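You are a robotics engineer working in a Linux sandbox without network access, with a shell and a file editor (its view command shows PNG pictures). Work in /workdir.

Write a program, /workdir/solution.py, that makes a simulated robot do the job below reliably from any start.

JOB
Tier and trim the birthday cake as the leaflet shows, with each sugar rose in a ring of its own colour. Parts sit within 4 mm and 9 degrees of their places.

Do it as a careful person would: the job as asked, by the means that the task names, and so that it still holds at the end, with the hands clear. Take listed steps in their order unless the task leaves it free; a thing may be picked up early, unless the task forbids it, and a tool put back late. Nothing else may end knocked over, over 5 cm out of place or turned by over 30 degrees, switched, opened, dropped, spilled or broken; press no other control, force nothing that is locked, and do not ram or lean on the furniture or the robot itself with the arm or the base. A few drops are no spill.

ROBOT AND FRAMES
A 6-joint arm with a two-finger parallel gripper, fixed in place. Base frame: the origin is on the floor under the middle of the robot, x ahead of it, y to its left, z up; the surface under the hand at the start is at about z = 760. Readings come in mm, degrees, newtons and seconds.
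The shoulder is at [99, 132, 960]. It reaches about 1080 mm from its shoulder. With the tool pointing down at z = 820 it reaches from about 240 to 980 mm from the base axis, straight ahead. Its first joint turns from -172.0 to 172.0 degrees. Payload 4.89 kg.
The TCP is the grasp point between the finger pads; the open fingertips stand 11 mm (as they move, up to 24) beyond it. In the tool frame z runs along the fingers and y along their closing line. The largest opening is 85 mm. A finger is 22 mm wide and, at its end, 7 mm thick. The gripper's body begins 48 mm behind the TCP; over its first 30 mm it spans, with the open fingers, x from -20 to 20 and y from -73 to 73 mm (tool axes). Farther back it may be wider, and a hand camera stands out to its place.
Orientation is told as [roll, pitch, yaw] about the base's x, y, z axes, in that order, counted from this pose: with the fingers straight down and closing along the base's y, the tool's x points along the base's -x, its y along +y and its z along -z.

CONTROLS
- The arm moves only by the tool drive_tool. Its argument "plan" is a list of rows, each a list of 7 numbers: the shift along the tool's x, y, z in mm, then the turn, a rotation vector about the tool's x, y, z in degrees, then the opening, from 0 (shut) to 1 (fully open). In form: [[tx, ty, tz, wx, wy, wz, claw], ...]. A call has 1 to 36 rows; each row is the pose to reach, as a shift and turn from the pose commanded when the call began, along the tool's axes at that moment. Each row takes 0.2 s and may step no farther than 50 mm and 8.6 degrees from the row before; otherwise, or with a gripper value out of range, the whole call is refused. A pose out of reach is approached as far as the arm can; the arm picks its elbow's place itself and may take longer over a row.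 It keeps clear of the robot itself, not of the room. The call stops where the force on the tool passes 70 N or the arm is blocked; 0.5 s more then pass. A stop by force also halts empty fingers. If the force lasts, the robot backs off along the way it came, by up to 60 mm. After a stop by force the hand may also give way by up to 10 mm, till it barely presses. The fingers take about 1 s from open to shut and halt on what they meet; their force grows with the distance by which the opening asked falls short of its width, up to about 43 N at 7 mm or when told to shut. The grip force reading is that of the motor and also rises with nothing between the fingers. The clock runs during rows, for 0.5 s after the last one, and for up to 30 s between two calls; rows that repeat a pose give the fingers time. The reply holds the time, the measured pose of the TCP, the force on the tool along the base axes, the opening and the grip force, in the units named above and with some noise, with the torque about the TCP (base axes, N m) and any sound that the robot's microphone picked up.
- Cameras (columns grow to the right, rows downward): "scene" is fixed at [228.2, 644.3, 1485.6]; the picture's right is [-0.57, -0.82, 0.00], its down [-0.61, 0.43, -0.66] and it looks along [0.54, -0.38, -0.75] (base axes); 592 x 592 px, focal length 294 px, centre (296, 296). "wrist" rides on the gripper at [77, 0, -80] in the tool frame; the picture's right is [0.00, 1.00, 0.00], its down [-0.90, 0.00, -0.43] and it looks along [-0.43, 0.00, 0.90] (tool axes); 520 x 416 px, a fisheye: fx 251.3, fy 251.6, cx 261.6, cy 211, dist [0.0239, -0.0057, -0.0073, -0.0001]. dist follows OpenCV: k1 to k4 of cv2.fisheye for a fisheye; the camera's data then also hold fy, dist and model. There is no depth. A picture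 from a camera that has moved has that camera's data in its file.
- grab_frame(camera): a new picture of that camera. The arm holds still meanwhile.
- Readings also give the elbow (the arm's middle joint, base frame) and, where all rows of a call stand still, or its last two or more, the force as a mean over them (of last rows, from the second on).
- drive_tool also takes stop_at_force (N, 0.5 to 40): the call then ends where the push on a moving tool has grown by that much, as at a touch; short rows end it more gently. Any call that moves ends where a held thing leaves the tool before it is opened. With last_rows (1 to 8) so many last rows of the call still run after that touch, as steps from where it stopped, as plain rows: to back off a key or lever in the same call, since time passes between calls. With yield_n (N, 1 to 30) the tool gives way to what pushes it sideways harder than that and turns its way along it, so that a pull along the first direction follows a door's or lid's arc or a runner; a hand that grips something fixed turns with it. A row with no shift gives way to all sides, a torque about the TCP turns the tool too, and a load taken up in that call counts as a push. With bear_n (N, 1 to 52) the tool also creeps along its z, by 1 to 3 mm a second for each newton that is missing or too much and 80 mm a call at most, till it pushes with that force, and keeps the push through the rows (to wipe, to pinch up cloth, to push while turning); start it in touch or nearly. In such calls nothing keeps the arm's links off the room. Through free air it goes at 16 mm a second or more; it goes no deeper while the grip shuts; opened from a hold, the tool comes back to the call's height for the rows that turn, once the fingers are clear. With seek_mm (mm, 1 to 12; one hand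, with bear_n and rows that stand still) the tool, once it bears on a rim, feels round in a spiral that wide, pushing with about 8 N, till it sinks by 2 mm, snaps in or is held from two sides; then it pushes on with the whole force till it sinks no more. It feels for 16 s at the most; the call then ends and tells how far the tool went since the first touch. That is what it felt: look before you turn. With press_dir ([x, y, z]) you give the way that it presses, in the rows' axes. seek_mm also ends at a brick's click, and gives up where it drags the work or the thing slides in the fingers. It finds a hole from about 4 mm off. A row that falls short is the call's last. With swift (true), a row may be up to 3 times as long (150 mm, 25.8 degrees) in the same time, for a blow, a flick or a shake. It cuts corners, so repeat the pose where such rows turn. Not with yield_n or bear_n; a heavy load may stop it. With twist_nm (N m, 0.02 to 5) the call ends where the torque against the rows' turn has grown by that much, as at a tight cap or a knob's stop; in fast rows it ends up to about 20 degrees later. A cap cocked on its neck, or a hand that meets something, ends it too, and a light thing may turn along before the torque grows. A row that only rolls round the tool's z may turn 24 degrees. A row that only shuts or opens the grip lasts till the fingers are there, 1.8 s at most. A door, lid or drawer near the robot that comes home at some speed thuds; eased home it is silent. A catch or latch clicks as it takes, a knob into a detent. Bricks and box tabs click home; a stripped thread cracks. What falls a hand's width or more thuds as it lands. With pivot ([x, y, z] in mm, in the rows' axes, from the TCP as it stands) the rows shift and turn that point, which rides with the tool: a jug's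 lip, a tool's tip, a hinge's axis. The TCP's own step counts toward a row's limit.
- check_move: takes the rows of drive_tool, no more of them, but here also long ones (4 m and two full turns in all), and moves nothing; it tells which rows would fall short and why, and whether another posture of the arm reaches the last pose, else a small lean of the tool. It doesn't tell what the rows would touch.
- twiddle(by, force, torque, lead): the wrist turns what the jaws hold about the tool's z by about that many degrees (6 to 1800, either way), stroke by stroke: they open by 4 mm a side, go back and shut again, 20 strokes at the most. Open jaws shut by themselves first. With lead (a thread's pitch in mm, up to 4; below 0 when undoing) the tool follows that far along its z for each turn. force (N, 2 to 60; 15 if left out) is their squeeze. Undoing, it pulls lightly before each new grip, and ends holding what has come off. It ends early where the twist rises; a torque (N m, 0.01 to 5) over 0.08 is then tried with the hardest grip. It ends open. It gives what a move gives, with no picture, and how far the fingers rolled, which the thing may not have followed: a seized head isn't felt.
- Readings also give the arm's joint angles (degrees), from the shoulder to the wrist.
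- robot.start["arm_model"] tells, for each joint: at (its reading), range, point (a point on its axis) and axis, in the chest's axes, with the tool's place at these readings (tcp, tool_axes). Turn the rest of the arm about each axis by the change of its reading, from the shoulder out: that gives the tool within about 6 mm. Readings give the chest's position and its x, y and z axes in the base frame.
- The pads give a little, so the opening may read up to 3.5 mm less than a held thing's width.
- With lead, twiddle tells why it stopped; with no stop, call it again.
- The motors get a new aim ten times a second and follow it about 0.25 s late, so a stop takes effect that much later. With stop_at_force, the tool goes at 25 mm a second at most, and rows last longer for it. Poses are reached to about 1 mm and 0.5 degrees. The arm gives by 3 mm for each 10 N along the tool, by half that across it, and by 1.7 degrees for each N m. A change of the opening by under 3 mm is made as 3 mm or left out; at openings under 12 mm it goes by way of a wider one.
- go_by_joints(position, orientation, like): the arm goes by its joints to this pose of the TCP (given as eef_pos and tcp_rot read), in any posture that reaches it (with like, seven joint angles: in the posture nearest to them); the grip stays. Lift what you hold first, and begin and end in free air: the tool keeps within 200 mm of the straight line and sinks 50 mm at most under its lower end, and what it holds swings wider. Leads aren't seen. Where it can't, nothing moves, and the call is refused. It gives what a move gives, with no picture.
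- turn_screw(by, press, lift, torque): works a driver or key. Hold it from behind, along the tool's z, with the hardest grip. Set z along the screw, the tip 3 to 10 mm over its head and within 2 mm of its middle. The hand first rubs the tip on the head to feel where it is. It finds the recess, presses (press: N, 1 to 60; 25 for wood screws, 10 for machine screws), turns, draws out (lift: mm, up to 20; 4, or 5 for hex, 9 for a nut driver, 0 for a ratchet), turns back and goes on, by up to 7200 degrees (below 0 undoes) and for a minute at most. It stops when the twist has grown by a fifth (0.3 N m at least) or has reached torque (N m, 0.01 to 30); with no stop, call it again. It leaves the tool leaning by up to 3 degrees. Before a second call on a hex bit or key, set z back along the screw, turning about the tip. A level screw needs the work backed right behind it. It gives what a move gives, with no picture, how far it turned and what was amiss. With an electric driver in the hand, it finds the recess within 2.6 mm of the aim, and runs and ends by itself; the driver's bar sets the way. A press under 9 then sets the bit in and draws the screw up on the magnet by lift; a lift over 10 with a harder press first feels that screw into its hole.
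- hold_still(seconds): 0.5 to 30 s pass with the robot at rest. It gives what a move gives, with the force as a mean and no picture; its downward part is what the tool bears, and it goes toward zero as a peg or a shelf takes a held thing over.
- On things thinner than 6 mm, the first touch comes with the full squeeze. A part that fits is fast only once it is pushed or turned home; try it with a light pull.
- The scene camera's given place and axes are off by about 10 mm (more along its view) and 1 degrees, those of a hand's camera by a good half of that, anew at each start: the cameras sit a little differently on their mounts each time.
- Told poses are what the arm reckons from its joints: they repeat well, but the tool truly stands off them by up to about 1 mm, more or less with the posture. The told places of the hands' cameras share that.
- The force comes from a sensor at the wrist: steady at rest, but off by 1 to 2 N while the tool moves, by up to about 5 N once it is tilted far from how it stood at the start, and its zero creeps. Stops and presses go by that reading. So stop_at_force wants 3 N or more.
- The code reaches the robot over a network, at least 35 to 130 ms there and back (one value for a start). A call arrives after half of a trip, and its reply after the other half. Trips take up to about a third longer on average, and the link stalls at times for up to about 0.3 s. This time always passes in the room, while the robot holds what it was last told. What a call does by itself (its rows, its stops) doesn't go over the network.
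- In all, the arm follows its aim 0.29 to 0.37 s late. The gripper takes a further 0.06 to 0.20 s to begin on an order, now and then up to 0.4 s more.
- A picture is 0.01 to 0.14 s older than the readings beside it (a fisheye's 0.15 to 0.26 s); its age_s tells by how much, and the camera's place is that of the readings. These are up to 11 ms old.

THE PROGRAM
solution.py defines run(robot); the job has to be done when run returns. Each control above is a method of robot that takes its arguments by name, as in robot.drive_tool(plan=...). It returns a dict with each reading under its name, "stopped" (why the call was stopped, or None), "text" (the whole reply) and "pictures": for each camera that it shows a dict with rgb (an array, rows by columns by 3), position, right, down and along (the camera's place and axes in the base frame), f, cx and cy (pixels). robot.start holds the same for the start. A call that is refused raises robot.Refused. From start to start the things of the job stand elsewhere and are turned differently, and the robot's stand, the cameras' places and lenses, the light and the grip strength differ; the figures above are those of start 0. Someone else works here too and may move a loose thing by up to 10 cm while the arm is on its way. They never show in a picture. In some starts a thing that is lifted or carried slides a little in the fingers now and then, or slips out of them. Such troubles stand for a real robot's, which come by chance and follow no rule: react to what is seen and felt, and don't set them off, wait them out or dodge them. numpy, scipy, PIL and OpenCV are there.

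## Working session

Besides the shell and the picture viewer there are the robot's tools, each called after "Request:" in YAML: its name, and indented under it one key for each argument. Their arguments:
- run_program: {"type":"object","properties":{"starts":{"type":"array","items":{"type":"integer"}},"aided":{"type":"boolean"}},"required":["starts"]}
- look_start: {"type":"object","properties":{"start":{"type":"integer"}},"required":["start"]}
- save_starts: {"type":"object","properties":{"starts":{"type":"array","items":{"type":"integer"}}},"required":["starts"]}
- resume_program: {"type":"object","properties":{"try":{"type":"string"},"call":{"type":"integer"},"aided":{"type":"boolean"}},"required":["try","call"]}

Start 0 reads:
t: 0.0
eef_pos: [641.3, -30.3, 1045.3]
tcp_rot: [0.0, 0.0, 0.1]
ft_force: [0.0, 0.0, 0.0]
ft_torque: [0.0, 0.0, 0.0]
grip_width: 85.2
gripper_force: 0.0
joint angles: [-16.3, 11.5, 0.0, 91.7, 103.2, 90.0, -16.4]
elbow: [143.0, -17.1, 1376.0]
chest position: [0.0, 0.2, 960.0]
chest axes: [[1.0, 0.0004, 0.0], [-0.0004, 1.0, 0.0], [0.0, 0.0, 1.0]]
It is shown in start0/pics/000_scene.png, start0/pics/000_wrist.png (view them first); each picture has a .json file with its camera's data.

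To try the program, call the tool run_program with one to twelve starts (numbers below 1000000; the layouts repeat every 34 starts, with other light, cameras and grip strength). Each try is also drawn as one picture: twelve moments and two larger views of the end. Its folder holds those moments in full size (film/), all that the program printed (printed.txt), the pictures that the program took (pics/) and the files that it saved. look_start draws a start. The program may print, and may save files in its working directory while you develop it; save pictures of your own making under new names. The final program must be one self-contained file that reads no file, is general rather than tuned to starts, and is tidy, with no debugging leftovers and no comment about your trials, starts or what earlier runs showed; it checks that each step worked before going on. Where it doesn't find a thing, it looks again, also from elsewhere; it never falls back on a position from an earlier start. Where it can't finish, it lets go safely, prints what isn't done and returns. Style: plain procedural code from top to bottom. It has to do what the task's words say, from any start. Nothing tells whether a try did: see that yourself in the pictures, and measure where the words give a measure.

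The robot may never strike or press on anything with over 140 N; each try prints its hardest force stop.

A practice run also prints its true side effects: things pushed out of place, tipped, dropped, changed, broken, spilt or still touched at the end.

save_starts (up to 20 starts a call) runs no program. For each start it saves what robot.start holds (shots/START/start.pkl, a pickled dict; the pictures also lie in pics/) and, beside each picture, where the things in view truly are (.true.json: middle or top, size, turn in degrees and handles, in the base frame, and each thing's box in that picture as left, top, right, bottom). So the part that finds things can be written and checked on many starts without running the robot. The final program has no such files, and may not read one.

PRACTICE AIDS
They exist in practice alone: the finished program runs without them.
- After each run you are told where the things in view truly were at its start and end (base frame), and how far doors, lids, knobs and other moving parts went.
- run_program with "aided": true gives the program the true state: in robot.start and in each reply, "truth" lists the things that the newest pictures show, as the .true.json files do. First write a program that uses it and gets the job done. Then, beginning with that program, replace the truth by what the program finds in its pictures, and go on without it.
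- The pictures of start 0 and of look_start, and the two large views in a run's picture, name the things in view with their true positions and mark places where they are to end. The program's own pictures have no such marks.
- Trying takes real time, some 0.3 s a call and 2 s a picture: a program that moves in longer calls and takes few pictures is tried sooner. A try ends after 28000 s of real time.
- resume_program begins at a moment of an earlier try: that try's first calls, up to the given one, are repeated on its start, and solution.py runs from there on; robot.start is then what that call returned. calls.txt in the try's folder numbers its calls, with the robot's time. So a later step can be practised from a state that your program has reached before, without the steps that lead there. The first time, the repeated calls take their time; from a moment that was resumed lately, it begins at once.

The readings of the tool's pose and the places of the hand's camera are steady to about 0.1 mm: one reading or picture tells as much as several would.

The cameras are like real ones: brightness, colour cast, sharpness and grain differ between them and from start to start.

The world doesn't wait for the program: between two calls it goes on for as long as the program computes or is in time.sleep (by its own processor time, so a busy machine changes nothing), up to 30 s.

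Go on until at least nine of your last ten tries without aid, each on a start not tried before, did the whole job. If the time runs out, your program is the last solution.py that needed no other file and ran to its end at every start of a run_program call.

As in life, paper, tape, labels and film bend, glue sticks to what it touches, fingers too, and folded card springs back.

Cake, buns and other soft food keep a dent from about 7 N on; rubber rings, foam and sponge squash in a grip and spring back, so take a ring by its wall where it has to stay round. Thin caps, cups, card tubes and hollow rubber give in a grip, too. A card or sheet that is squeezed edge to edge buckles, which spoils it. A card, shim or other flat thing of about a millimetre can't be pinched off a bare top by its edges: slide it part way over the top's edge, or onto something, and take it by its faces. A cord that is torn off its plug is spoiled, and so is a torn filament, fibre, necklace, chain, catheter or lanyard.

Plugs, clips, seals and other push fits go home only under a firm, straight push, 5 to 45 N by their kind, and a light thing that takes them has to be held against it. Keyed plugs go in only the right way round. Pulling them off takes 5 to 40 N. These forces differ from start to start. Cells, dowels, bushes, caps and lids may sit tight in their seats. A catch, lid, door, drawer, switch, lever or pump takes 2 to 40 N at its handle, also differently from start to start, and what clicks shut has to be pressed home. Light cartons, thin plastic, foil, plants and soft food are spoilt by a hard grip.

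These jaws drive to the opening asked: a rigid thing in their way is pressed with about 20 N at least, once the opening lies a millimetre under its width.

```bash
cd /workdir; ls -laR . | head -50; cat start0/pics/*.json; nproc; free -g
```

```text
.:
total 16
drwxr-xr-x  4 agent agent 4096 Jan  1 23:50 .
drwxr-xr-x 22 root  root  4096 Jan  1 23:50 ..
drwxr-xr-x  2 agent agent 4096 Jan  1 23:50 pics
drwxr-xr-x  3 agent agent 4096 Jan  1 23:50 start0

./pics:
total 8
drwxr-xr-x 2 agent agent 4096 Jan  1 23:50 .
drwxr-xr-x 4 agent agent 4096 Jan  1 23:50 ..

./start0:
total 12
drwxr-xr-x 3 agent agent 4096 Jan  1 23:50 .
drwxr-xr-x 4 agent agent 4096 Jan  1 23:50 ..
drwxr-xr-x 2 agent agent 4096 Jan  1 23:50 pics

./start0/pics:
total 856
drwxr-xr-x 2 agent agent   4096 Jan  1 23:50 .
drwxr-xr-x 3 agent agent   4096 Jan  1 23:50 ..
-rw-r--r-- 1 agent agent    195 Jan  1  1970 000_scene.json
-rw-r--r-- 1 agent agent 512813 Jan  1  1970 000_scene.png
-rw-r--r-- 1 agent agent    268 Jan  1  1970 000_wrist.json
-rw-r--r-- 1 agent agent 342449 Jan  1  1970 000_wrist.png
{"position": [228.2, 644.3, 1485.6], "right": [-0.5731, -0.8195, 0.0], "down": [-0.6138, 0.4293, -0.6626], "along": [0.543, -0.3797, -0.749], "f": 293.6, "cx": 296.0, "cy": 296.0, "age_s": 0.051}{"position": [565.0, -31.3, 1126.1], "right": [-0.0012, 1.0, 0.0005], "down": [0.902, 0.0009, 0.4317], "along": [0.4317, 0.001, -0.902], "f": 251.3, "cx": 261.6, "cy": 211.0, "fy": 251.6, "dist": [0.0239, -0.0057, -0.0073, -0.0001], "model": "fisheye", "age_s": 0.214}2
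               total        used        free      shared  buff/cache   available
Mem:               3           0           3           0           0           3
Swap:              0           0           0
```

View /workdir/start0/pics/000_scene.png

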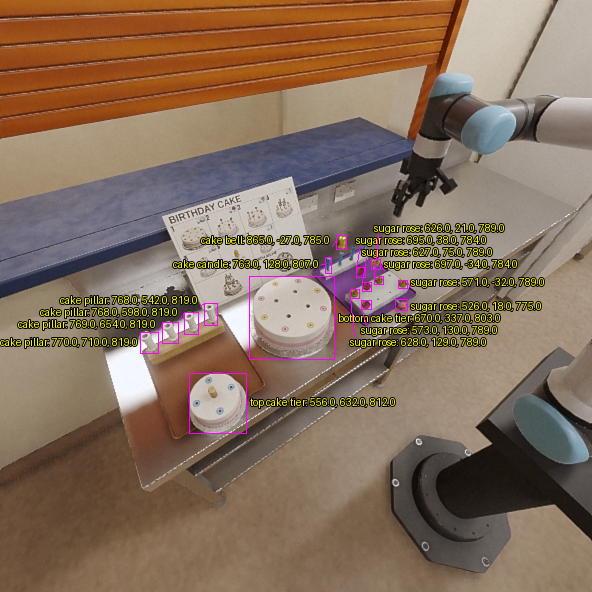

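View /workdir/start0/pics/000_wrist.png

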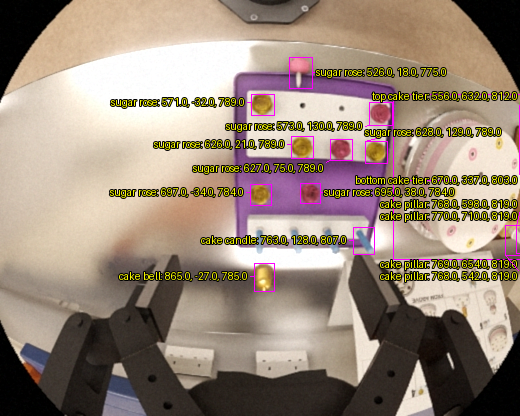

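Request:
save_starts:
  starts: [0,1,2,3,4,5,6,7,8,9,10,11,12,13,14,15,16,17,18,19]

```text
shots/0: start.pkl, pics/000_scene.true.json, pics/000_wrist.true.json
shots/1: start.pkl, pics/000_scene.true.json, pics/000_wrist.true.json
shots/2: start.pkl, pics/000_scene.true.json, pics/000_wrist.true.json
shots/3: start.pkl, pics/000_scene.true.json, pics/000_wrist.true.json
shots/4: start.pkl, pics/000_scene.true.json, pics/000_wrist.true.json
shots/5: start.pkl, pics/000_scene.true.json, pics/000_wrist.true.json
shots/6: start.pkl, pics/000_scene.true.json, pics/000_wrist.true.json
shots/7: start.pkl, pics/000_scene.true.json, pics/000_wrist.true.json
shots/8: start.pkl, pics/000_scene.true.json, pics/000_wrist.true.json
shots/9: start.pkl, pics/000_scene.true.json, pics/000_wrist.true.json
shots/10: start.pkl, pics/000_scene.true.json, pics/000_wrist.true.json
shots/11: start.pkl, pics/000_scene.true.json, pics/000_wrist.true.json
shots/12: start.pkl, pics/000_scene.true.json, pics/000_wrist.true.json
shots/13: start.pkl, pics/000_scene.true.json, pics/000_wrist.true.json
shots/14: start.pkl, pics/000_scene.true.json, pics/000_wrist.true.json
shots/15: start.pkl, pics/000_scene.true.json, pics/000_wrist.true.json
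shots/16: start.pkl, pics/000_scene.true.json, pics/000_wrist.true.json
shots/17: start.pkl, pics/000_scene.true.json, pics/000_wrist.true.json
shots/18: start.pkl, pics/000_scene.true.json, pics/000_wrist.true.json
shots/19: start.pkl, pics/000_scene.true.json, pics/000_wrist.true.json
```

```bash
cd /workdir; ls -R shots/0; cat shots/0/pics/000_scene.true.json; echo; cat shots/0/pics/000_wrist.true.json; python3 -c "
import pickle
d=pickle.load(open('shots/0/start.pkl','rb'))
for k,v in d.items():
    if k!='pictures': print(k,':',v)
print({k:{a:(b if a!='rgb' else b.shape) for a,b in v.items()} for k,v in d['pictures'].items()})
"
```

```text
shots/0:
pics
start.pkl

shots/0/pics:
000_scene.json
000_scene.png
000_scene.true.json
000_wrist.json
000_wrist.png
000_wrist.true.json
{"time_s": 0.0, "things": [{"name": "bottom cake tier", "centre": [670.0, 337.0, 803.0], "size": [257.0, 259.0, 87.0], "yaw": -91.0, "tilt": 0, "foot_top_z": [760.0, 847.0], "box": [249, 276, 334, 359]}, {"name": "sugar rose", "centre": [573.0, 130.0, 789.0], "size": [28.0, 28.0, 40.0], "yaw": -91.0, "tilt": 0, "foot_top_z": [769.0, 810.0], "box": [361, 300, 371, 309]}, {"name": "sugar rose", "centre": [526.0, 18.0, 775.0], "size": [28.0, 28.0, 40.0], "yaw": 85.0, "tilt": 94, "foot_top_z": [754.0, 795.0], "box": [395, 299, 407, 310]}, {"name": "sugar rose", "centre": [627.0, 75.0, 789.0], "size": [28.0, 28.0, 40.0], "yaw": -91.0, "tilt": 0, "foot_top_z": [769.0, 810.0], "box": [362, 282, 371, 291]}, {"name": "sugar rose", "centre": [695.0, 38.0, 784.0], "size": [28.0, 28.0, 40.0], "yaw": 26.0, "tilt": 0, "foot_top_z": [764.0, 805.0], "box": [356, 267, 365, 277]}, {"name": "sugar rose", "centre": [697.0, -34.0, 784.0], "size": [28.0, 28.0, 40.0], "yaw": -76.0, "tilt": 0, "foot_top_z": [764.0, 805.0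], "box": [371, 259, 380, 269]}, {"name": "sugar rose", "centre": [571.0, -32.0, 789.0], "size": [28.0, 28.0, 40.0], "yaw": -91.0, "tilt": 0, "foot_top_z": [769.0, 810.0], "box": [398, 280, 407, 288]}, {"name": "sugar rose", "centre": [628.0, 129.0, 789.0], "size": [28.0, 28.0, 40.0], "yaw": -91.0, "tilt": 0, "foot_top_z": [769.0, 810.0], "box": [350, 289, 359, 298]}, {"name": "sugar rose", "centre": [626.0, 21.0, 789.0], "size": [28.0, 28.0, 40.0], "yaw": -91.0, "tilt": 0, "foot_top_z": [769.0, 810.0], "box": [374, 276, 383, 284]}, {"name": "cake pillar", "centre": [770.0, 710.0, 819.0], "size": [24.0, 24.0, 105.0], "yaw": -91.0, "tilt": 0, "foot_top_z": [767.0, 872.0], "box": [140, 332, 158, 353]}, {"name": "cake pillar", "centre": [769.0, 654.0, 819.0], "size": [24.0, 24.0, 105.0], "yaw": -91.0, "tilt": 0, "foot_top_z": [767.0, 872.0], "box": [162, 322, 178, 343]}, {"name": "cake pillar", "centre": [768.0, 598.0, 819.0], "size": [24.0, 24.0, 105.0], "yaw": -91.0, "tilt": 0, "foot_top_z": [767.0, 872.0], "box": [184, 312, 198, 334]}, {"name": "cake pillar", "centre": [768.0, 542.0, 819.0], "size": [24.0, 24.0, 105.0], "yaw": -91.0, "tilt": 0, "foot_top_z": [767.0, 872.0], "box": [204, 303, 217, 325]}, {"name": "top cake tier", "centre": [556.0, 632.0, 812.0], "size": [135.0, 135.0, 96.0], "yaw": 129.0, "tilt": 0, "foot_top_z": [764.0, 860.0], "box": [189, 373, 246, 433]}, {"name": "cake bell", "centre": [865.0, -27.0, 785.0], "size": [38.0, 38.0, 51.0], "yaw": 19.0, "tilt": 0, "foot_top_z": [760.0, 811.0], "box": [336, 235, 346, 249]}, {"name": "cake candle", "centre": [763.0, 128.0, 807.0], "size": [15.0, 14.0, 78.0], "yaw": -91.0, "tilt": 0, "foot_top_z": [768.0, 846.0], "box": [325, 257, 331, 273]}]}
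{"time_s": 0.0, "things": [{"name": "bottom cake tier", "centre": [670.0, 337.0, 803.0], "size": [257.0, 259.0, 87.0], "yaw": -91.0, "tilt": 0, "foot_top_z": [760.0, 847.0], "box": [393, 94, 522, 259]}, {"name": "sugar rose", "centre": [573.0, 130.0, 789.0], "size": [28.0, 28.0, 40.0], "yaw": -91.0, "tilt": 0, "foot_top_z": [769.0, 810.0], "box": [369, 102, 392, 125]}, {"name": "sugar rose", "centre": [526.0, 18.0, 775.0], "size": [28.0, 28.0, 40.0], "yaw": 85.0, "tilt": 94, "foot_top_z": [754.0, 795.0], "box": [289, 57, 312, 88]}, {"name": "sugar rose", "centre": [627.0, 75.0, 789.0], "size": [28.0, 28.0, 40.0], "yaw": -91.0, "tilt": 0, "foot_top_z": [769.0, 810.0], "box": [330, 139, 352, 160]}, {"name": "sugar rose", "centre": [695.0, 38.0, 784.0], "size": [28.0, 28.0, 40.0], "yaw": 26.0, "tilt": 0, "foot_top_z": [764.0, 805.0], "box": [300, 183, 320, 203]}, {"name": "sugar rose", "centre": [697.0, -34.0, 784.0], "size": [28.0, 28.0, 40.0], "yaw": -76.0, "tilt": 0, "foot_top_z": [764.0, 805.0], "box": [250, 184, 271, 205]}, {"name": "sugar rose", "centre": [571.0, -32.0, 789.0], "size": [28.0, 28.0, 40.0], "yaw": -91.0, "tilt": 0, "foot_top_z": [769.0, 810.0], "box": [251, 94, 274, 115]}, {"name": "sugar rose", "centre": [628.0, 129.0, 789.0], "size": [28.0, 28.0, 40.0], "yaw": -91.0, "tilt": 0, "foot_top_z": [769.0, 810.0], "box": [365, 141, 387, 163]}, {"name": "sugar rose", "centre": [626.0, 21.0, 789.0], "size": [28.0, 28.0, 40.0], "yaw": -91.0, "tilt": 0, "foot_top_z": [769.0, 810.0], "box": [291, 136, 313, 158]}, {"name": "cake pillar", "centre": [770.0, 710.0, 819.0], "size": [24.0, 24.0, 105.0], "yaw": -91.0, "tilt": 0, "foot_top_z": [767.0, 872.0], "box": [534, 225, 548, 240]}, {"name": "cake pillar", "centre": [769.0, 654.0, 819.0], "size": [24.0, 24.0, 105.0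], "yaw": -91.0, "tilt": 0, "foot_top_z": [767.0, 872.0], "box": [525, 224, 548, 251]}, {"name": "cake pillar", "centre": [768.0, 598.0, 819.0], "size": [24.0, 24.0, 105.0], "yaw": -91.0, "tilt": 0, "foot_top_z": [767.0, 872.0], "box": [516, 225, 541, 253]}, {"name": "cake pillar", "centre": [768.0, 542.0, 819.0], "size": [24.0, 24.0, 105.0], "yaw": -91.0, "tilt": 0, "foot_top_z": [767.0, 872.0], "box": [505, 225, 532, 255]}, {"name": "top cake tier", "centre": [556.0, 632.0, 812.0], "size": [135.0, 135.0, 96.0], "yaw": 129.0, "tilt": 0, "foot_top_z": [764.0, 860.0], "box": [519, 108, 547, 174]}, {"name": "cake bell", "centre": [865.0, -27.0, 785.0], "size": [38.0, 38.0, 51.0], "yaw": 19.0, "tilt": 0, "foot_top_z": [760.0, 811.0], "box": [254, 263, 274, 291]}, {"name": "cake candle", "centre": [763.0, 128.0, 807.0], "size": [15.0, 14.0, 78.0], "yaw": -91.0, "tilt": 0, "foot_top_z": [768.0, 846.0], "box": [353, 227, 374, 254]}]}stopped : None
text : t: 0.0
eef_pos: [641.3, -30.3, 1045.3]
tcp_rot: [0.0, 0.0, 0.1]
ft_force: [0.0, 0.0, 0.0]
ft_torque: [0.0, 0.0, 0.0]
grip_width: 85.2
gripper_force: 0.0
joint angles: [-16.3, 11.5, 0.0, 91.7, 103.2, 90.0, -16.4]
elbow: [143.0, -17.1, 1376.0]
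chest position: [0.0, 0.2, 960.0]
chest axes: [[1.0, 0.0004, 0.0], [-0.0004, 1.0, 0.0], [0.0, 0.0, 1.0]]
t : 0.0
eef_pos : [641.3, -30.3, 1045.3]
tcp_rot : [0.0, 0.0, 0.1]
ft_force : [0.0, 0.0, 0.0]
ft_torque : [0.0, 0.0, 0.0]
grip_width : 85.2
gripper_force : 0.0
joint angles : [-16.3, 11.5, 0.0, 91.7, 103.2, 90.0, -16.4]
elbow : [143.0, -17.1, 1376.0]
chest position : [0.0, 0.2, 960.0]
chest axes : [[1.0, 0.0004, 0.0], [-0.0004, 1.0, 0.0], [0.0, 0.0, 1.0]]
arm_model : {'at': [-16.31, 11.49, 0.0, 91.67, 103.18, 89.99, -16.43], 'range': [[-170.0, 170.0], [-95.0, 112.0], [0.0, 0.0], [2.0, 164.0], [-66.0, 273.0], [-170.0, 170.0], [-175.0, 175.0]], 'point': [[60.0, 0.0, 0.0], [98.8, 132.4, 0.0], [98.8, 132.4, 0.0], [143.2, -17.1, 416.5], [509.6, -124.3, 327.2], [545.3, -2.4, 327.2], [641.3, -30.4, 227.3]], 'axis': [[0.0, 0.0, 1.0], [0.2808, 0.9598, 0.0], [0.0, 0.0, 0.0], [0.2808, 0.9598, 0.0], [-0.2808, -0.9598, 0.0], [-0.9598, 0.2808, -0.0004], [0.0004, 0.0, -1.0]], 'slides': [False, False, False, False, False, False, False], 'tcp': [641.3, -30.4, 85.2], 'tool_axes': [[-1.0, -0.0021, -0.0004], [-0.0022, 1.0, 0.0], [0.0004, 0.0, -1.0]]}
{'scene': {'position': array([ 228.2,  644.3, 1485.6]), 'right': array([-0.5731, -0.8195,  0.    ]), 'down': array([-0.6138,  0.4293, -0.6626]), 'along': array([ 0.543 , -0.3797, -0.749 ]), 'f': 293.6, 'cx': 296.0, 'cy': 296.0, 'age_s': 0.051, 'rgb': (592, 592, 3)}, 'wrist': {'position': array([ 565. ,  -31.3, 1126.1]), 'right': array([-1.2e-03,  1.0e+00,  5.0e-04]), 'down': array([9.020e-01, 9.000e-04, 4.317e-01]), 'along': array([ 0.4317,  0.001 , -0.902 ]), 'f': 251.3, 'cx': 261.6, 'cy': 211.0, 'fy': 251.6, 'dist': array([ 0.0239, -0.0057, -0.0073, -0.0001]), 'model': 'fisheye', 'age_s': 0.214, 'rgb': (416, 520, 3)}}
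```

Request:
save_starts:
  starts: [20,21,22,23]

```text
shots/20: start.pkl, pics/000_scene.true.json, pics/000_wrist.true.json
shots/21: start.pkl, pics/000_scene.true.json, pics/000_wrist.true.json
shots/22: start.pkl, pics/000_scene.true.json, pics/000_wrist.true.json
shots/23: start.pkl, pics/000_scene.true.json, pics/000_wrist.true.json
```

```bash
cd /workdir; mkdir -p v; cat > sheet.py <<'E'
import sys, cv2, numpy as np
def sheet(files, out, cols=3, scale=1.0):
    ims=[cv2.imread(f) for f in files]
    ims=[cv2.resize(i,None,fx=scale,fy=scale,interpolation=cv2.INTER_CUBIC if scale>1 else cv2.INTER_AREA) for i in ims]
    h=max(i.shape[0] for i in ims); w=max(i.shape[1] for i in ims)
    rows=(len(ims)+cols-1)//cols
    S=np.zeros((rows*h,cols*w,3),np.uint8)
    for k,(i,f) in enumerate(zip(ims,files)):
        r,c=divmod(k,cols); S[r*h:r*h+i.shape[0],c*w:c*w+i.shape[1]]=i
        cv2.putText(S,f[-32:],(c*w+3,r*h+12),0,0.4,(0,255,0),1)
    cv2.imwrite(out,S)
if __name__=='__main__':
    sheet(sys.argv[4:],sys.argv[1],int(sys.argv[2]),float(sys.argv[3]))
E
python3 sheet.py v/a.png 3 1 shots/{1,2,3,4,5,6}/pics/000_scene.png
python3 sheet.py v/b.png 3 1 shots/{1,2,3,4,5,6}/pics/000_wrist.png
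python3 -c "
import cv2
i=cv2.imread('shots/0/pics/000_scene.png')[160:450,120:430]
cv2.imwrite('v/c.png',cv2.resize(i,None,fx=4,fy=4,interpolation=cv2.INTER_CUBIC))"
```

```text
(no output)
```

View /workdir/v/a.png

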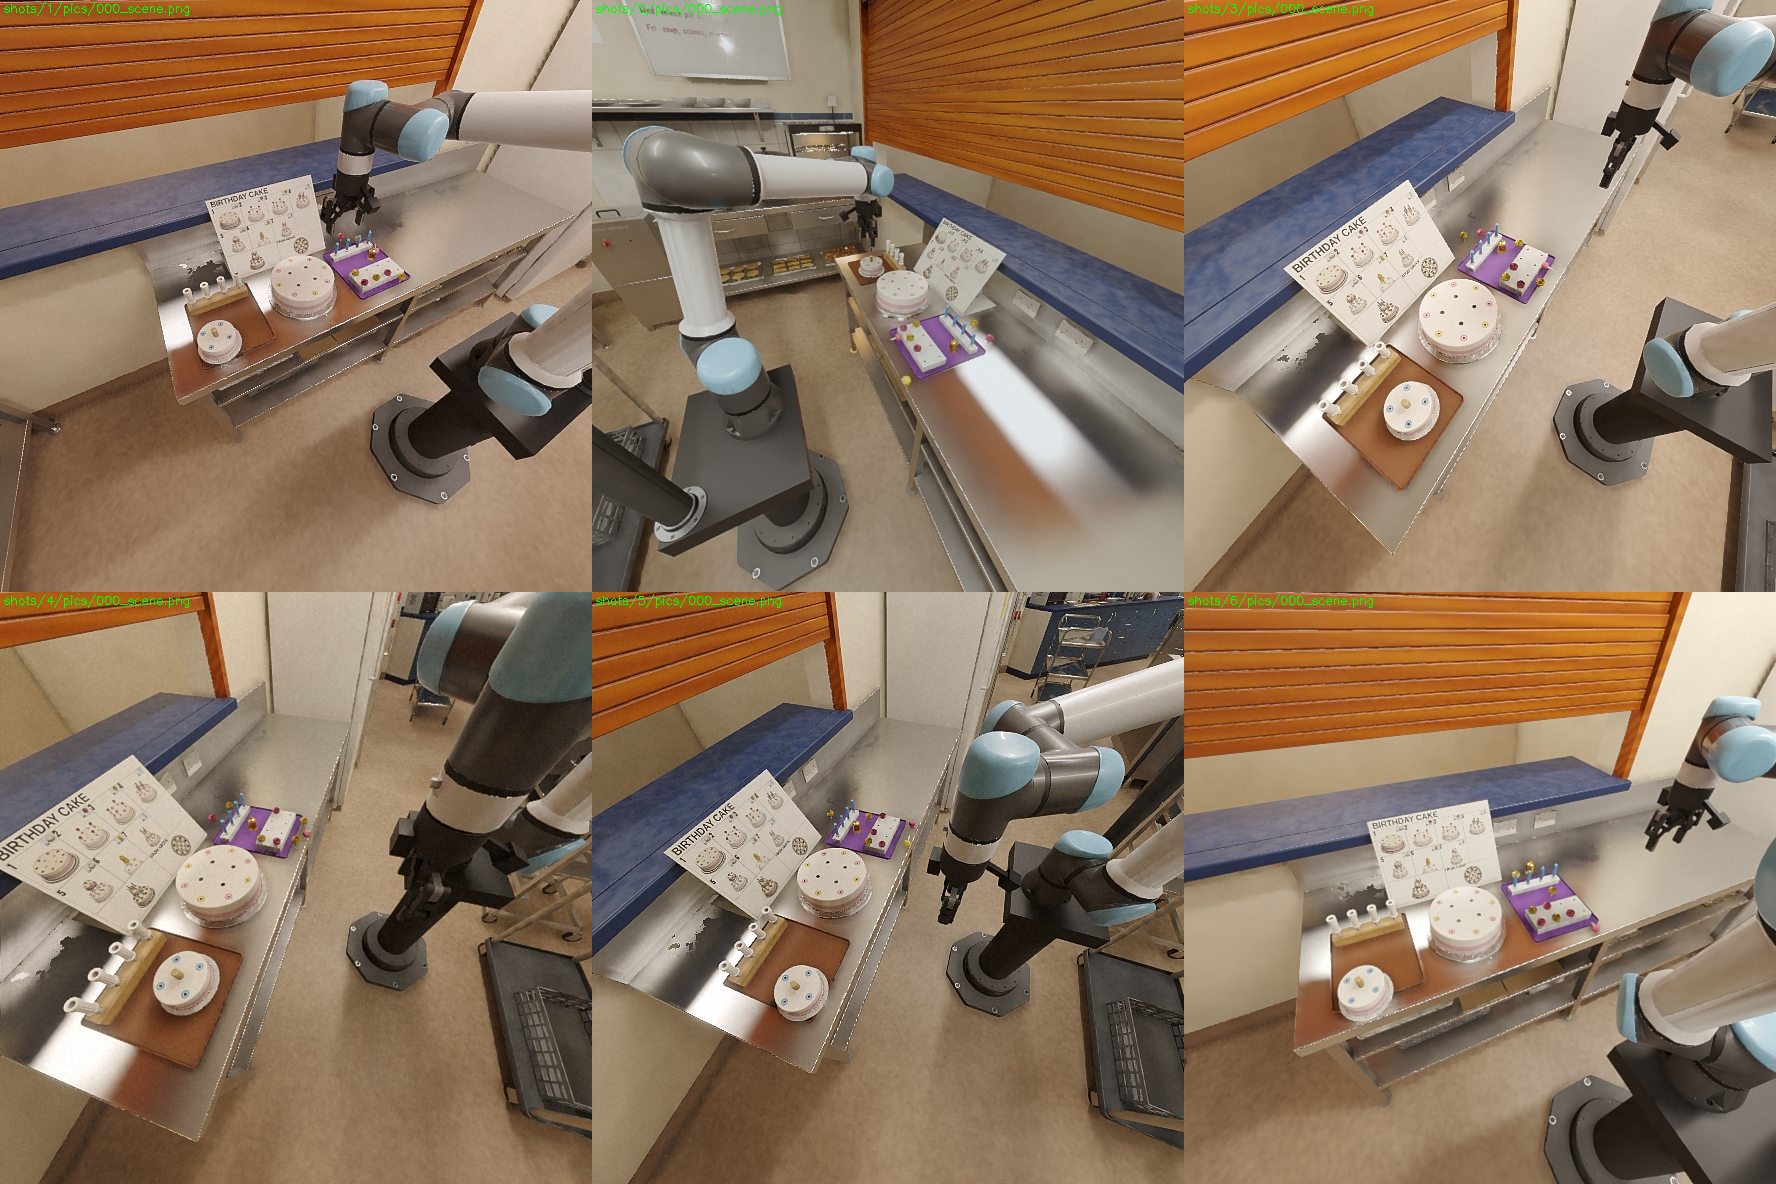

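View /workdir/v/b.png

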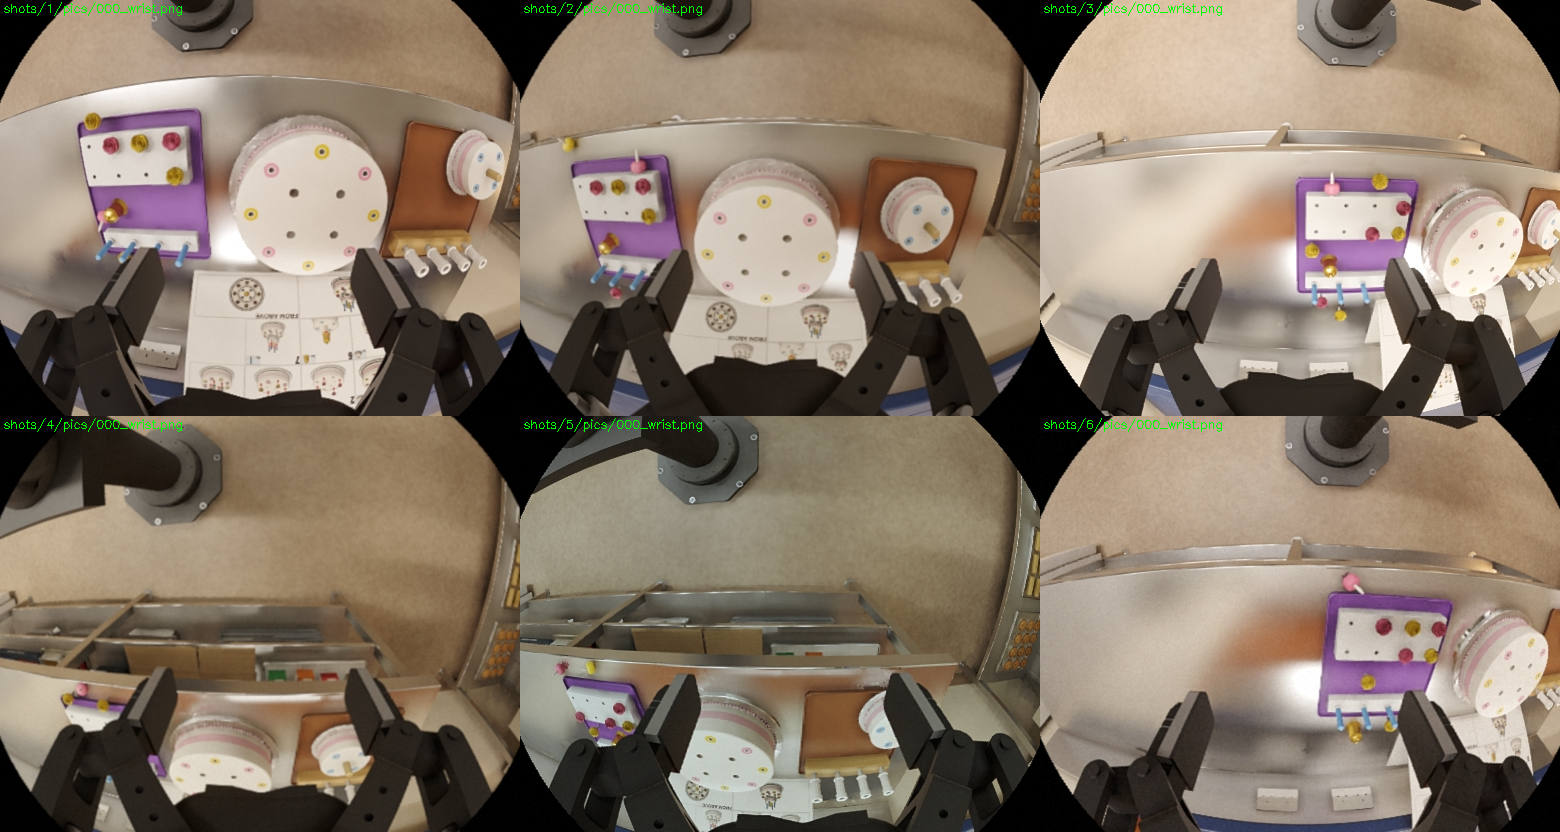

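View /workdir/v/c.png

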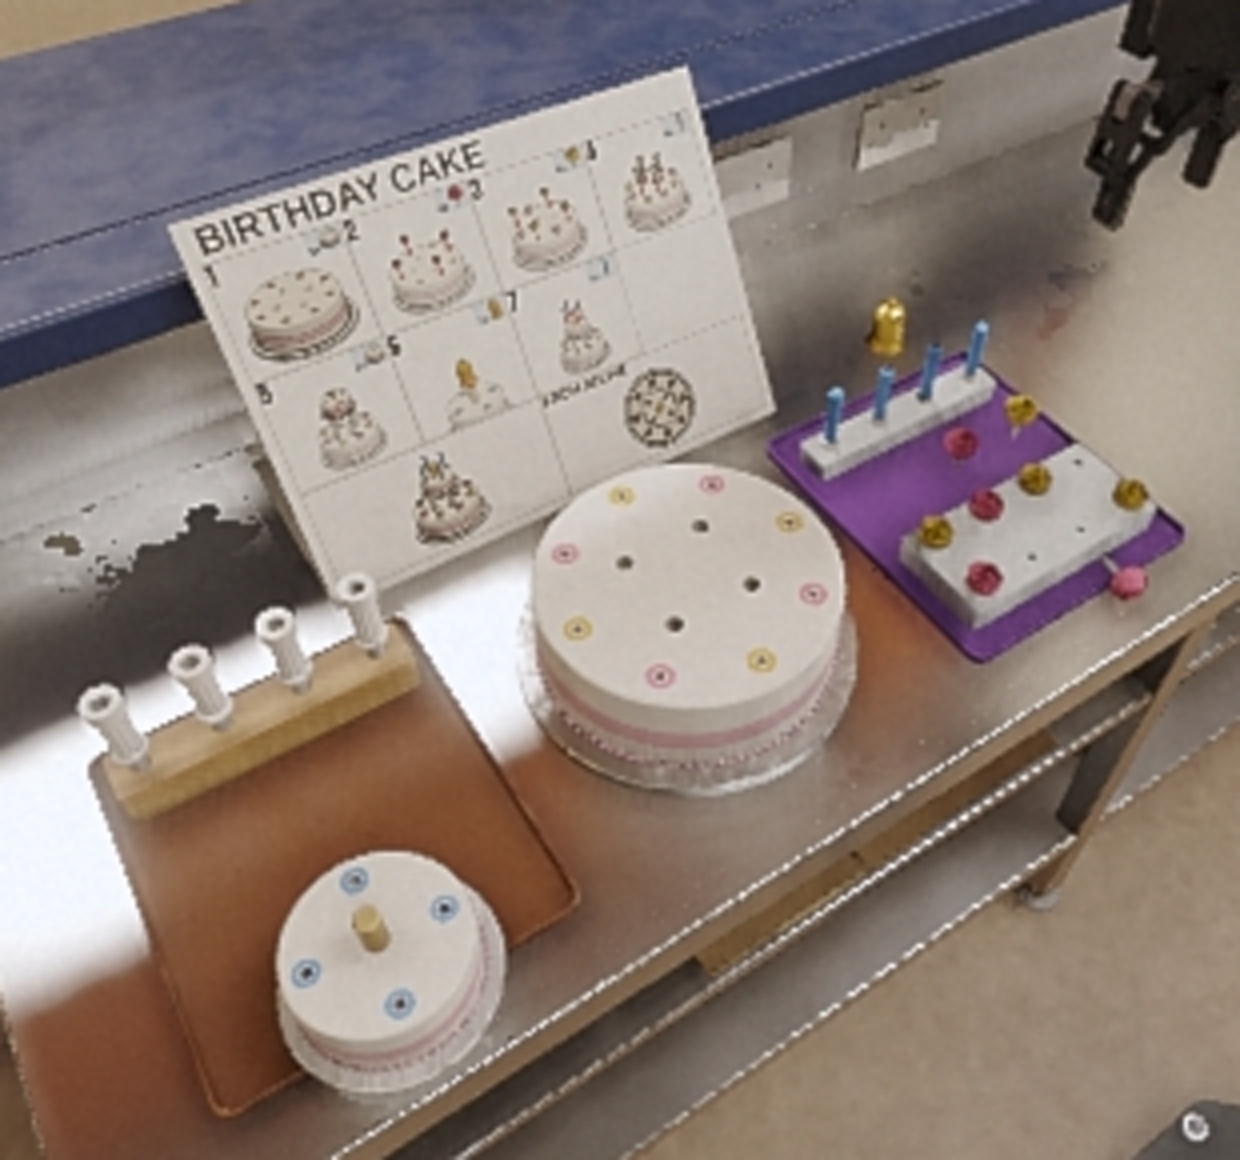

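```bash
cd /workdir; cat > tab.py <<'E'
import json,pickle,sys
import numpy as np
for s in range(24):
    d=pickle.load(open(f'shots/{s}/start.pkl','rb'))
    T={}
    for c in ('scene','wrist'):
        for t in json.load(open(f'shots/{s}/pics/000_{c}.true.json'))['things']:
            T[(t['name'],tuple(t['centre']))]=t
    w=d['pictures']['wrist']
    print('==',s,d['eef_pos'],d['tcp_rot'],'f',w['f'],'scene',d['pictures']['scene']['position'],d['pictures']['scene']['f'], 'chest',d['chest position'])
    out={}
    for (n,c),t in T.items():
        out.setdefault(n,[]).append('%d,%d,%d/%d%s'%(*c,t['yaw'],'' if t['tilt']==0 else '/T%d'%t['tilt']))
    for n,v in out.items(): print('   ',n.replace('cake ','').replace('sugar ',''),' '.join(v))
E
python3 tab.py
```

```text
== 0 [641.3, -30.3, 1045.3] [0.0, 0.0, 0.1] f 251.3 scene [ 228.2  644.3 1485.6] 293.6 chest [0.0, 0.2, 960.0]
    bottom tier 670,337,803/-91
    rose 573,130,789/-91 526,18,775/85/T94 627,75,789/-91 695,38,784/26 697,-34,784/-76 571,-32,789/-91 628,129,789/-91 626,21,789/-91
    pillar 770,710,819/-91 769,654,819/-91 768,598,819/-91 768,542,819/-91
    top tier 556,632,812/129
    bell 865,-27,785/19
    candle 763,128,807/-91
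== 1 [508.8, 259.8, 1082.9] [-0.1, -0.1, 0.0] f 251.3 scene [  58.5  645.5 1485.3] 255.2 chest [-0.1, 0.0, 960.1]
    bottom tier 600,337,803/-91
    rose 502,130,789/-91 501,22,789/-91 648,-47,784/87/T140 783,38,780/142 501,76,789/-91 457,-7,792/89 557,129,789/-91 725,-10,784/80
    pillar 699,710,819/-91 698,654,819/-91 698,598,819/-91 697,542,819/-91
    top tier 523,676,812/-81
    bell 627,-11,789/-153
    candle 692,127,807/-91
== 2 [525.7, 358.0, 1069.6] [0.0, 0.0, 0.0] f 251.3 scene [ 224.8 -488.9 1487.9] 253.6 chest [-0.0, 0.0, 959.9]
    bottom tier 670,337,803/-91
    rose 573,130,789/-91 571,22,789/-91 533,114,777/-89/T88 842,-36,780/-144 572,76,789/-91 481,-63,780/-87/T140 628,129,789/-91 843,50,780/-133
    pillar 770,710,819/-91 769,654,819/-91 769,598,819/-91 768,542,819/-91
    top tier 629,607,812/-91
    bell 706,-7,789/-80
    candle 763,127,807/-91
== 3 [464.6, -196.3, 1119.2] [-0.1, 0.0, -0.1] f 251.3 scene [ 404.6  492.8 1484.6] 261.3 chest [0.0, 0.1, 960.1]
    bottom tier 670,195,803/-91
    rose 573,-12,789/-91 533,-146,777/-88/T88 627,-66,789/-91 817,-157,780/-155 524,-61,780/-119 667,-181,784/156 628,-12,789/-91 866,-110,780/-62
    pillar 770,569,819/-91 769,513,819/-91 768,457,819/-91 766,401,819/-91
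    top tier 628,467,812/-91
    bell 716,-143,789/58
    candle 763,-14,807/-91
== 4 [277.4, 390.2, 1041.1] [0.0, 0.0, 0.0] f 251.3 scene [ 402.4  641.5 1324.7] 230.0 chest [0.1, -0.2, 960.0]
    bottom tier 706,301,803/-91
    rose 606,89,789/-90 519,-4,780/-168/T140 880,24,780/32 660,-73,789/-90 547,54,780/163 544,-52,780/-160 661,89,789/-90 852,-65,780/19
    pillar 805,675,819/-91 805,619,819/-91 804,563,819/-91 803,507,819/-91
    top tier 664,572,812/-91
    bell 728,8,789/-90
    candle 796,89,807/-90
== 5 [369.6, 330.6, 1056.9] [0.0, 0.0, 0.0] f 251.3 scene [ 402.9  641.8 1484.7] 249.4 chest [0.1, 0.0, 959.8]
    bottom tier 741,195,803/-91
    rose 648,-26,789/-89 580,-218,780/178/T180 703,-80,789/-89 704,-188,789/-89 563,-97,780/-151/T140 760,-171,784/48 703,-26,789/-89 928,-137,780/66
    pillar 841,569,819/-91 840,513,819/-91 839,457,819/-91 839,401,819/-91
    top tier 664,549,812/31
    bell 790,-104,789/77
    candle 838,-24,807/-89
== 6 [435.8, -156.7, 1094.0] [-0.1, 0.0, 0.0] f 251.3 scene [  60.2  495.7 1486.7] 286.2 chest [0.1, 0.0, 959.9]
    bottom tier 635,301,803/-91
    rose 537,86,789/-92 532,-22,789/-92 589,30,789/-92 469,-72,780/-73/T140 534,32,789/-92 783,43,780/-63 592,84,789/-92 650,-32,784/-109
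    pillar 734,675,819/-91 734,619,819/-91 733,563,819/-91 732,507,819/-91
    top tier 517,627,811/96/T2
    bell 811,-36,785/-40
    candle 727,78,807/-92
== 7 [386.2, -312.3, 1057.9] [0.0, 0.0, 0.0] f 251.3 scene [ 227.   640.4 1487.6] 221.7 chest [0.3, 0.2, 960.1]
    bottom tier 635,160,803/-91
    rose 535,-43,789/-92 491,-171,777/-123/T88 822,-133,780/50 630,-215,784/-128 498,-98,784/63 529,-204,789/-92 590,-45,789/-92 586,-153,789/-92
    pillar 734,534,819/-91 734,478,819/-91 733,422,819/-91 732,366,819/-91
    top tier 565,498,812/37
    bell 665,-171,789/34
    candle 723,-104,807/-92
== 8 [236.7, 395.3, 1046.6] [0.0, 0.0, 0.1] f 251.3 scene [ 399.   643.5 1323.4] 198.4 chest [-0.1, -0.2, 960.2]
    bottom tier 564,301,803/-91
    rose 474,95,789/-93 438,2,784/28 526,38,789/-93 607,-66,784/-157 471,41,789/-93 776,15,780/-81/T140 529,92,789/-93 523,-16,789/-93
    pillar 664,675,819/-91 663,619,819/-91 662,563,819/-91 662,507,819/-91
    top tier 507,650,812/15
    bell 592,8,789/-93
    candle 664,85,807/-93
== 9 [524.6, -197.6, 1130.3] [0.0, 0.0, 0.0] f 251.3 scene [ 228.8  642.7 1327.1] 248.8 chest [0.0, 0.2, 959.9]
    bottom tier 600,337,803/-91
    rose 502,130,789/-91 422,53,780/154/T180 448,-2,780/126 631,-39,784/-145 794,51,780/175 416,-27,780/-127/T140 557,129,789/-91 777,-48,780/-20
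    pillar 699,710,819/-91 699,654,819/-91 698,598,819/-91 697,542,819/-91
    top tier 558,607,812/-91
    bell 612,21,789/175
    candle 692,127,807/-91
== 10 [526.9, 156.7, 1132.1] [0.0, 0.0, 0.1] f 251.3 scene [ 406.4  641.9 1326. ] 225.4 chest [-0.0, 0.0, 959.9]
    bottom tier 670,266,803/-91
    rose 573,59,789/-91 899,-141,780/-132/T180 707,-110,784/-76 626,-104,789/-91 527,37,775/-96/T95 515,-60,780/-88 628,58,789/-91 626,-50,789/-91
    pillar 770,639,819/-91 769,583,819/-91 769,527,819/-91 768,471,819/-91
    top tier 629,536,812/-91
    bell 695,-24,789/-91
    candle 763,56,807/-91
== 11 [508.4, -391.1, 1066.6] [0.1, -0.1, -0.2] f 251.3 scene [ 228.4  494.6 1325.7] 229.2 chest [-0.0, 0.1, 960.0]
    bottom tier 600,195,803/-91
    rose 502,-12,789/-91 501,-120,789/-91 556,-66,789/-91 802,-189,780/-160/T180 456,-67,775/97/T96 460,-195,777/85/T88 557,-12,789/-91 595,-169,784/75
    pillar 699,569,819/-91 698,513,819/-91 698,457,819/-91 697,401,819/-91
    top tier 521,545,812/-45
    bell 624,-94,789/-91
    candle 692,-14,807/-91
== 12 [530.7, 181.4, 1080.8] [0.1, -0.1, 0.0] f 251.3 scene [  60.9  495.9 1327.4] 238.1 chest [0.0, -0.1, 960.0]
    bottom tier 741,266,803/-91
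    rose 642,58,789/-91 870,-27,777/111/T88 869,35,784/-130 776,-100,784/-131 578,-120,780/-108 697,58,789/-91 695,-50,789/-91
    pillar 841,639,819/-91 840,583,819/-91 839,527,819/-91 839,471,819/-91
    top tier 699,536,812/-91
    bell 764,-24,789/-91
    candle 832,56,807/-91 831,2,807/-91
== 13 [225.6, 470.8, 1112.8] [0.1, 0.0, 0.0] f 251.3 scene [ 399.3  644.  1483.1] 264.7 chest [-0.2, -0.3, 959.9]
    bottom tier 600,337,803/-91
    rose 502,130,789/-91 876,8,773/103/T88 556,75,789/-91 779,14,780/-167/T140 612,39,784/-73 424,-39,780/169/T180 557,129,789/-91 556,21,789/-91
    pillar 699,710,819/-91 699,654,819/-91 698,598,819/-91 697,542,819/-91
    top tier 558,607,812/-91
    bell 615,-42,789/47
    candle 692,127,807/-91
== 14 [559.9, 31.4, 1056.6] [0.1, 0.0, 0.0] f 251.3 scene [ 228.1  498.  1484.5] 263.4 chest [0.1, 0.1, 959.9]
    bottom tier 600,337,803/-91
    rose 502,130,789/-91 501,22,789/-91 785,-7,780/-179/T180 614,-1,784/127 469,77,784/31 461,-12,777/-89/T88 557,129,789/-91 586,-46,784/-161
    pillar 701,708,819/-93 699,652,819/-93 696,597,819/-93 693,541,819/-93
    top tier 536,677,812/-37
    bell 649,41,789/43
    candle 692,127,807/-91
== 15 [633.8, 71.8, 1045.2] [0.0, 0.0, 0.1] f 251.3 scene [ 225.5  643.3 1484.6] 267.7 chest [0.3, 0.0, 960.1]
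    bottom tier 599,337,803/-91
    rose 502,130,789/-91 763,-122,780/-128/T140 420,-50,780/-12/T180 446,103,780/169 447,4,780/-167 601,-45,784/-58 557,129,789/-91 556,21,789/-91
    pillar 699,710,819/-91 698,654,819/-91 698,598,819/-91 697,542,819/-91
    top tier 553,712,812/-133
    bell 790,18,785/-149
    candle 692,127,807/-91
== 16 [520.7, 238.5, 1118.2] [0.0, -0.1, 0.0] f 251.3 scene [ 228.6  643.1 1326.6] 270.7 chest [0.0, -0.0, 959.9]
    bottom tier 564,301,803/-91
    rose 467,94,789/-91 465,-14,789/-91 698,-33,792/-109 605,-83,784/-146 427,58,777/-104/T88 425,-60,777/-93/T88 522,94,789/-91 730,12,780/-82
    pillar 664,675,819/-91 663,619,819/-91 662,563,819/-91 662,507,819/-91
    top tier 484,620,812/-130
    bell 589,12,789/-91
    candle 657,92,807/-91
== 17 [542.9, 138.1, 1040.6] [0.0, -0.1, 0.0] f 251.3 scene [ 402.5  642.4 1324.1] 202.7 chest [0.1, 0.2, 959.9]
    bottom tier 670,266,803/-91
    rose 573,59,789/-91 571,-49,789/-91 498,5,780/-138/T180 865,-127,780/122 856,-23,780/109 678,-95,784/97 628,58,789/-91 626,-50,789/-91
    pillar 770,640,819/-91 769,584,819/-91 768,528,819/-91 768,472,819/-91
    top tier 584,592,812/158
    bell 695,-23,789/-91
    candle 763,57,807/-91
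== 18 [260.5, 397.2, 1100.9] [0.0, 0.0, 0.1] f 251.3 scene [ 401.8 -487.7 1488.5] 230.0 chest [0.1, -0.0, 960.0]
    bottom tier 564,301,803/-91
    rose 466,98,789/-92 763,28,780/-66/T180 519,42,789/-92 405,20,780/-127 566,-77,784/91 550,-15,784/143 521,96,789/-92 707,64,780/173
    pillar 664,675,819/-91 663,619,819/-91 662,563,819/-91 662,507,819/-91
    top tier 528,658,812/-129
    bell 717,-67,785/-135
    candle 656,91,807/-92
== 19 [424.9, 457.6, 1113.7] [0.0, 0.0, 0.0] f 251.3 scene [  59.9  645.  1486.8] 239.8 chest [-0.0, 0.1, 960.0]
    bottom tier 564,231,803/-91
    rose 467,24,789/-91 609,-47,784/29 521,-31,789/-91 457,-223,780/160/T140 404,-27,780/-64 749,-160,780/-132 522,23,789/-91 561,-88,784/-108
    pillar 659,606,819/-92 657,550,819/-92 656,494,819/-92 654,438,819/-92
    top tier 475,568,812/-153
    bell 730,-41,785/48
    candle 657,21,807/-91
== 20 [379.3, 447.4, 1106.5] [0.0, -0.1, 0.1] f 251.3 scene [  64.3  497.3 1327.6] 252.8 chest [-0.0, 0.0, 960.1]
    bottom tier 635,372,803/-91
    rose 537,165,789/-91 536,57,789/-91 502,98,784/-83 636,16,784/-27 792,-1,780/90/T140 472,-9,780/-51 592,164,789/-91
    pillar 735,745,819/-91 734,689,819/-91 733,633,819/-91 732,577,819/-91
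    top tier 522,673,811/-179/T2
    bell 659,82,789/-91
    candle 727,163,807/-91 727,109,807/-91
== 21 [554.7, -79.2, 1105.3] [0.0, 0.0, 0.0] f 251.3 scene [  60.6 -491.5 1490.4] 277.1 chest [-0.2, 0.1, 960.0]
    bottom tier 706,160,803/-91
    rose 608,-47,789/-91 607,-155,789/-91 739,-224,784/-84/T180 875,-146,780/-43 547,-126,780/-94 606,-209,789/-91 663,-48,789/-91 556,-191,780/-117
    pillar 805,534,819/-91 804,478,819/-91 804,422,819/-91 803,366,819/-91
    top tier 606,447,812/-38
    bell 727,-143,789/-37
    candle 798,-49,807/-91
== 22 [455.2, -239.6, 1090.0] [0.0, 0.0, 0.1] f 251.3 scene [ 227.6  494.  1485.5] 299.6 chest [-0.1, -0.1, 960.0]
    bottom tier 706,231,803/-91
    rose 608,24,789/-91 844,-19,775/-60/T95 663,-31,789/-91 697,-145,784/157 895,-142,780/-80 606,-138,789/-91 663,23,789/-91 543,-113,780/52
    pillar 805,604,819/-91 804,548,819/-91 804,492,819/-91 803,436,819/-91
    top tier 594,537,812/58
    bell 730,-59,789/-91
    candle 798,21,807/-91
== 23 [526.2, 79.8, 1121.8] [0.0, -0.1, 0.1] f 251.3 scene [  62.9  496.4 1489.9] 256.3 chest [-0.1, -0.1, 959.9]
    bottom tier 670,195,803/-91
    rose 573,-12,789/-91 572,-120,789/-91 865,-119,780/-37 572,-66,789/-91 525,-159,775/-72/T95 628,-12,789/-91 663,-157,784/-132
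    pillar 770,569,819/-91 769,513,819/-91 768,457,819/-91 768,401,819/-91
    top tier 628,466,812/-91
    bell 695,-94,789/-91
    candle 763,-14,807/-91 762,-68,807/-91
```

```bash
cd /workdir; cat > lib0.py <<'E'
import numpy as np, cv2, pickle
from scipy.spatial.transform import Rotation as Rot
R0=np.diag([-1.,1.,-1.])
S={}
def rot(rpy): return Rot.from_euler('xyz',rpy,degrees=True).as_matrix()@R0
def init(robot):
    S['robot']=robot; S['r']=robot.start; S['p']=np.array(robot.start['eef_pos'],float); S['R']=rot(robot.start['tcp_rot']); S['g']=min(1,robot.start['grip_width']/85); S['n']=0
def move(p,R=None,g=None,v=40,w=8,hold=0,**kw):
    p=np.array(p,float); R=S['R'] if R is None else R; g=S['g'] if g is None else g
    d=S['R'].T@(p-S['p']); rv=Rot.from_matrix(S['R'].T@R).as_rotvec(degrees=True)
    n=int(max(1,np.ceil(np.linalg.norm(d)/v),np.ceil(np.linalg.norm(rv)/w)))
    if n+hold>36:
        move((p+S['p'])/2,S['R']@Rot.from_rotvec(rv/2,degrees=True).as_matrix(),g,v,w,0,**kw)
        return move(p,R,g,v,w,hold,**kw)
    rows=[[*(d*k/n),*(rv*k/n),g] for k in list(range(1,n+1))+[n]*hold]
    r=S['robot'].drive_tool(plan=[[float(a) for a in x] for x in rows],**kw)
    S['r']=r; S['g']=g
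    if r['stopped']:
        S['p']=np.array(r['eef_pos'],float); S['R']=rot(r['tcp_rot'])
    else: S['p']=p; S['R']=R
    print('MOVE',np.round(p,1),'->',r['eef_pos'],r['tcp_rot'],'F',r['ft_force'],'T',r['ft_torque'],'w',r['grip_width'],r['gripper_force'],r['stopped'])
    return r
def snap(name,cam='wrist'):
    r=S['robot'].grab_frame(camera=cam)
    pic=dict(r['pictures'][cam]); pic['eef']=r['eef_pos']; pic['rot']=r['tcp_rot']; pic['truth']=r.get('truth'); pic['w']=r['grip_width']
    pickle.dump(pic,open(name+'.pkl','wb'))
    return pic
E
cat > e1.py <<'E'
def run(robot):
    init(robot)
    print(robot.start['truth'][:2] if 'truth' in robot.start else None)
    r=move([600,100,1100],rot([0,0,0]),hold=2)
    print(r['text']); print(list(r.keys()), list(r['pictures'].keys()))
    move([700,337,1080],rot([0,-50,0]),hold=2); snap('l0')
    move([780,337,1050],rot([0,-50,0]),hold=2); snap('l1')
    move([650,337,1000],rot([0,0,0]),hold=2); snap('c0')
    move([600,630,1000],rot([0,0,0]),hold=2); snap('t0')
    move([760,630,1000],rot([0,0,0]),hold=2); snap('p0')
    move([650,337,1050],rot([0,0,0]),hold=2)
    move([650,40,950],rot([0,0,0]),hold=2); snap('r0')
    move([800,40,950],rot([0,0,0]),hold=2); snap('r1')
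E
cat lib0.py e1.py > solution.py
```

```text
(no output)
```

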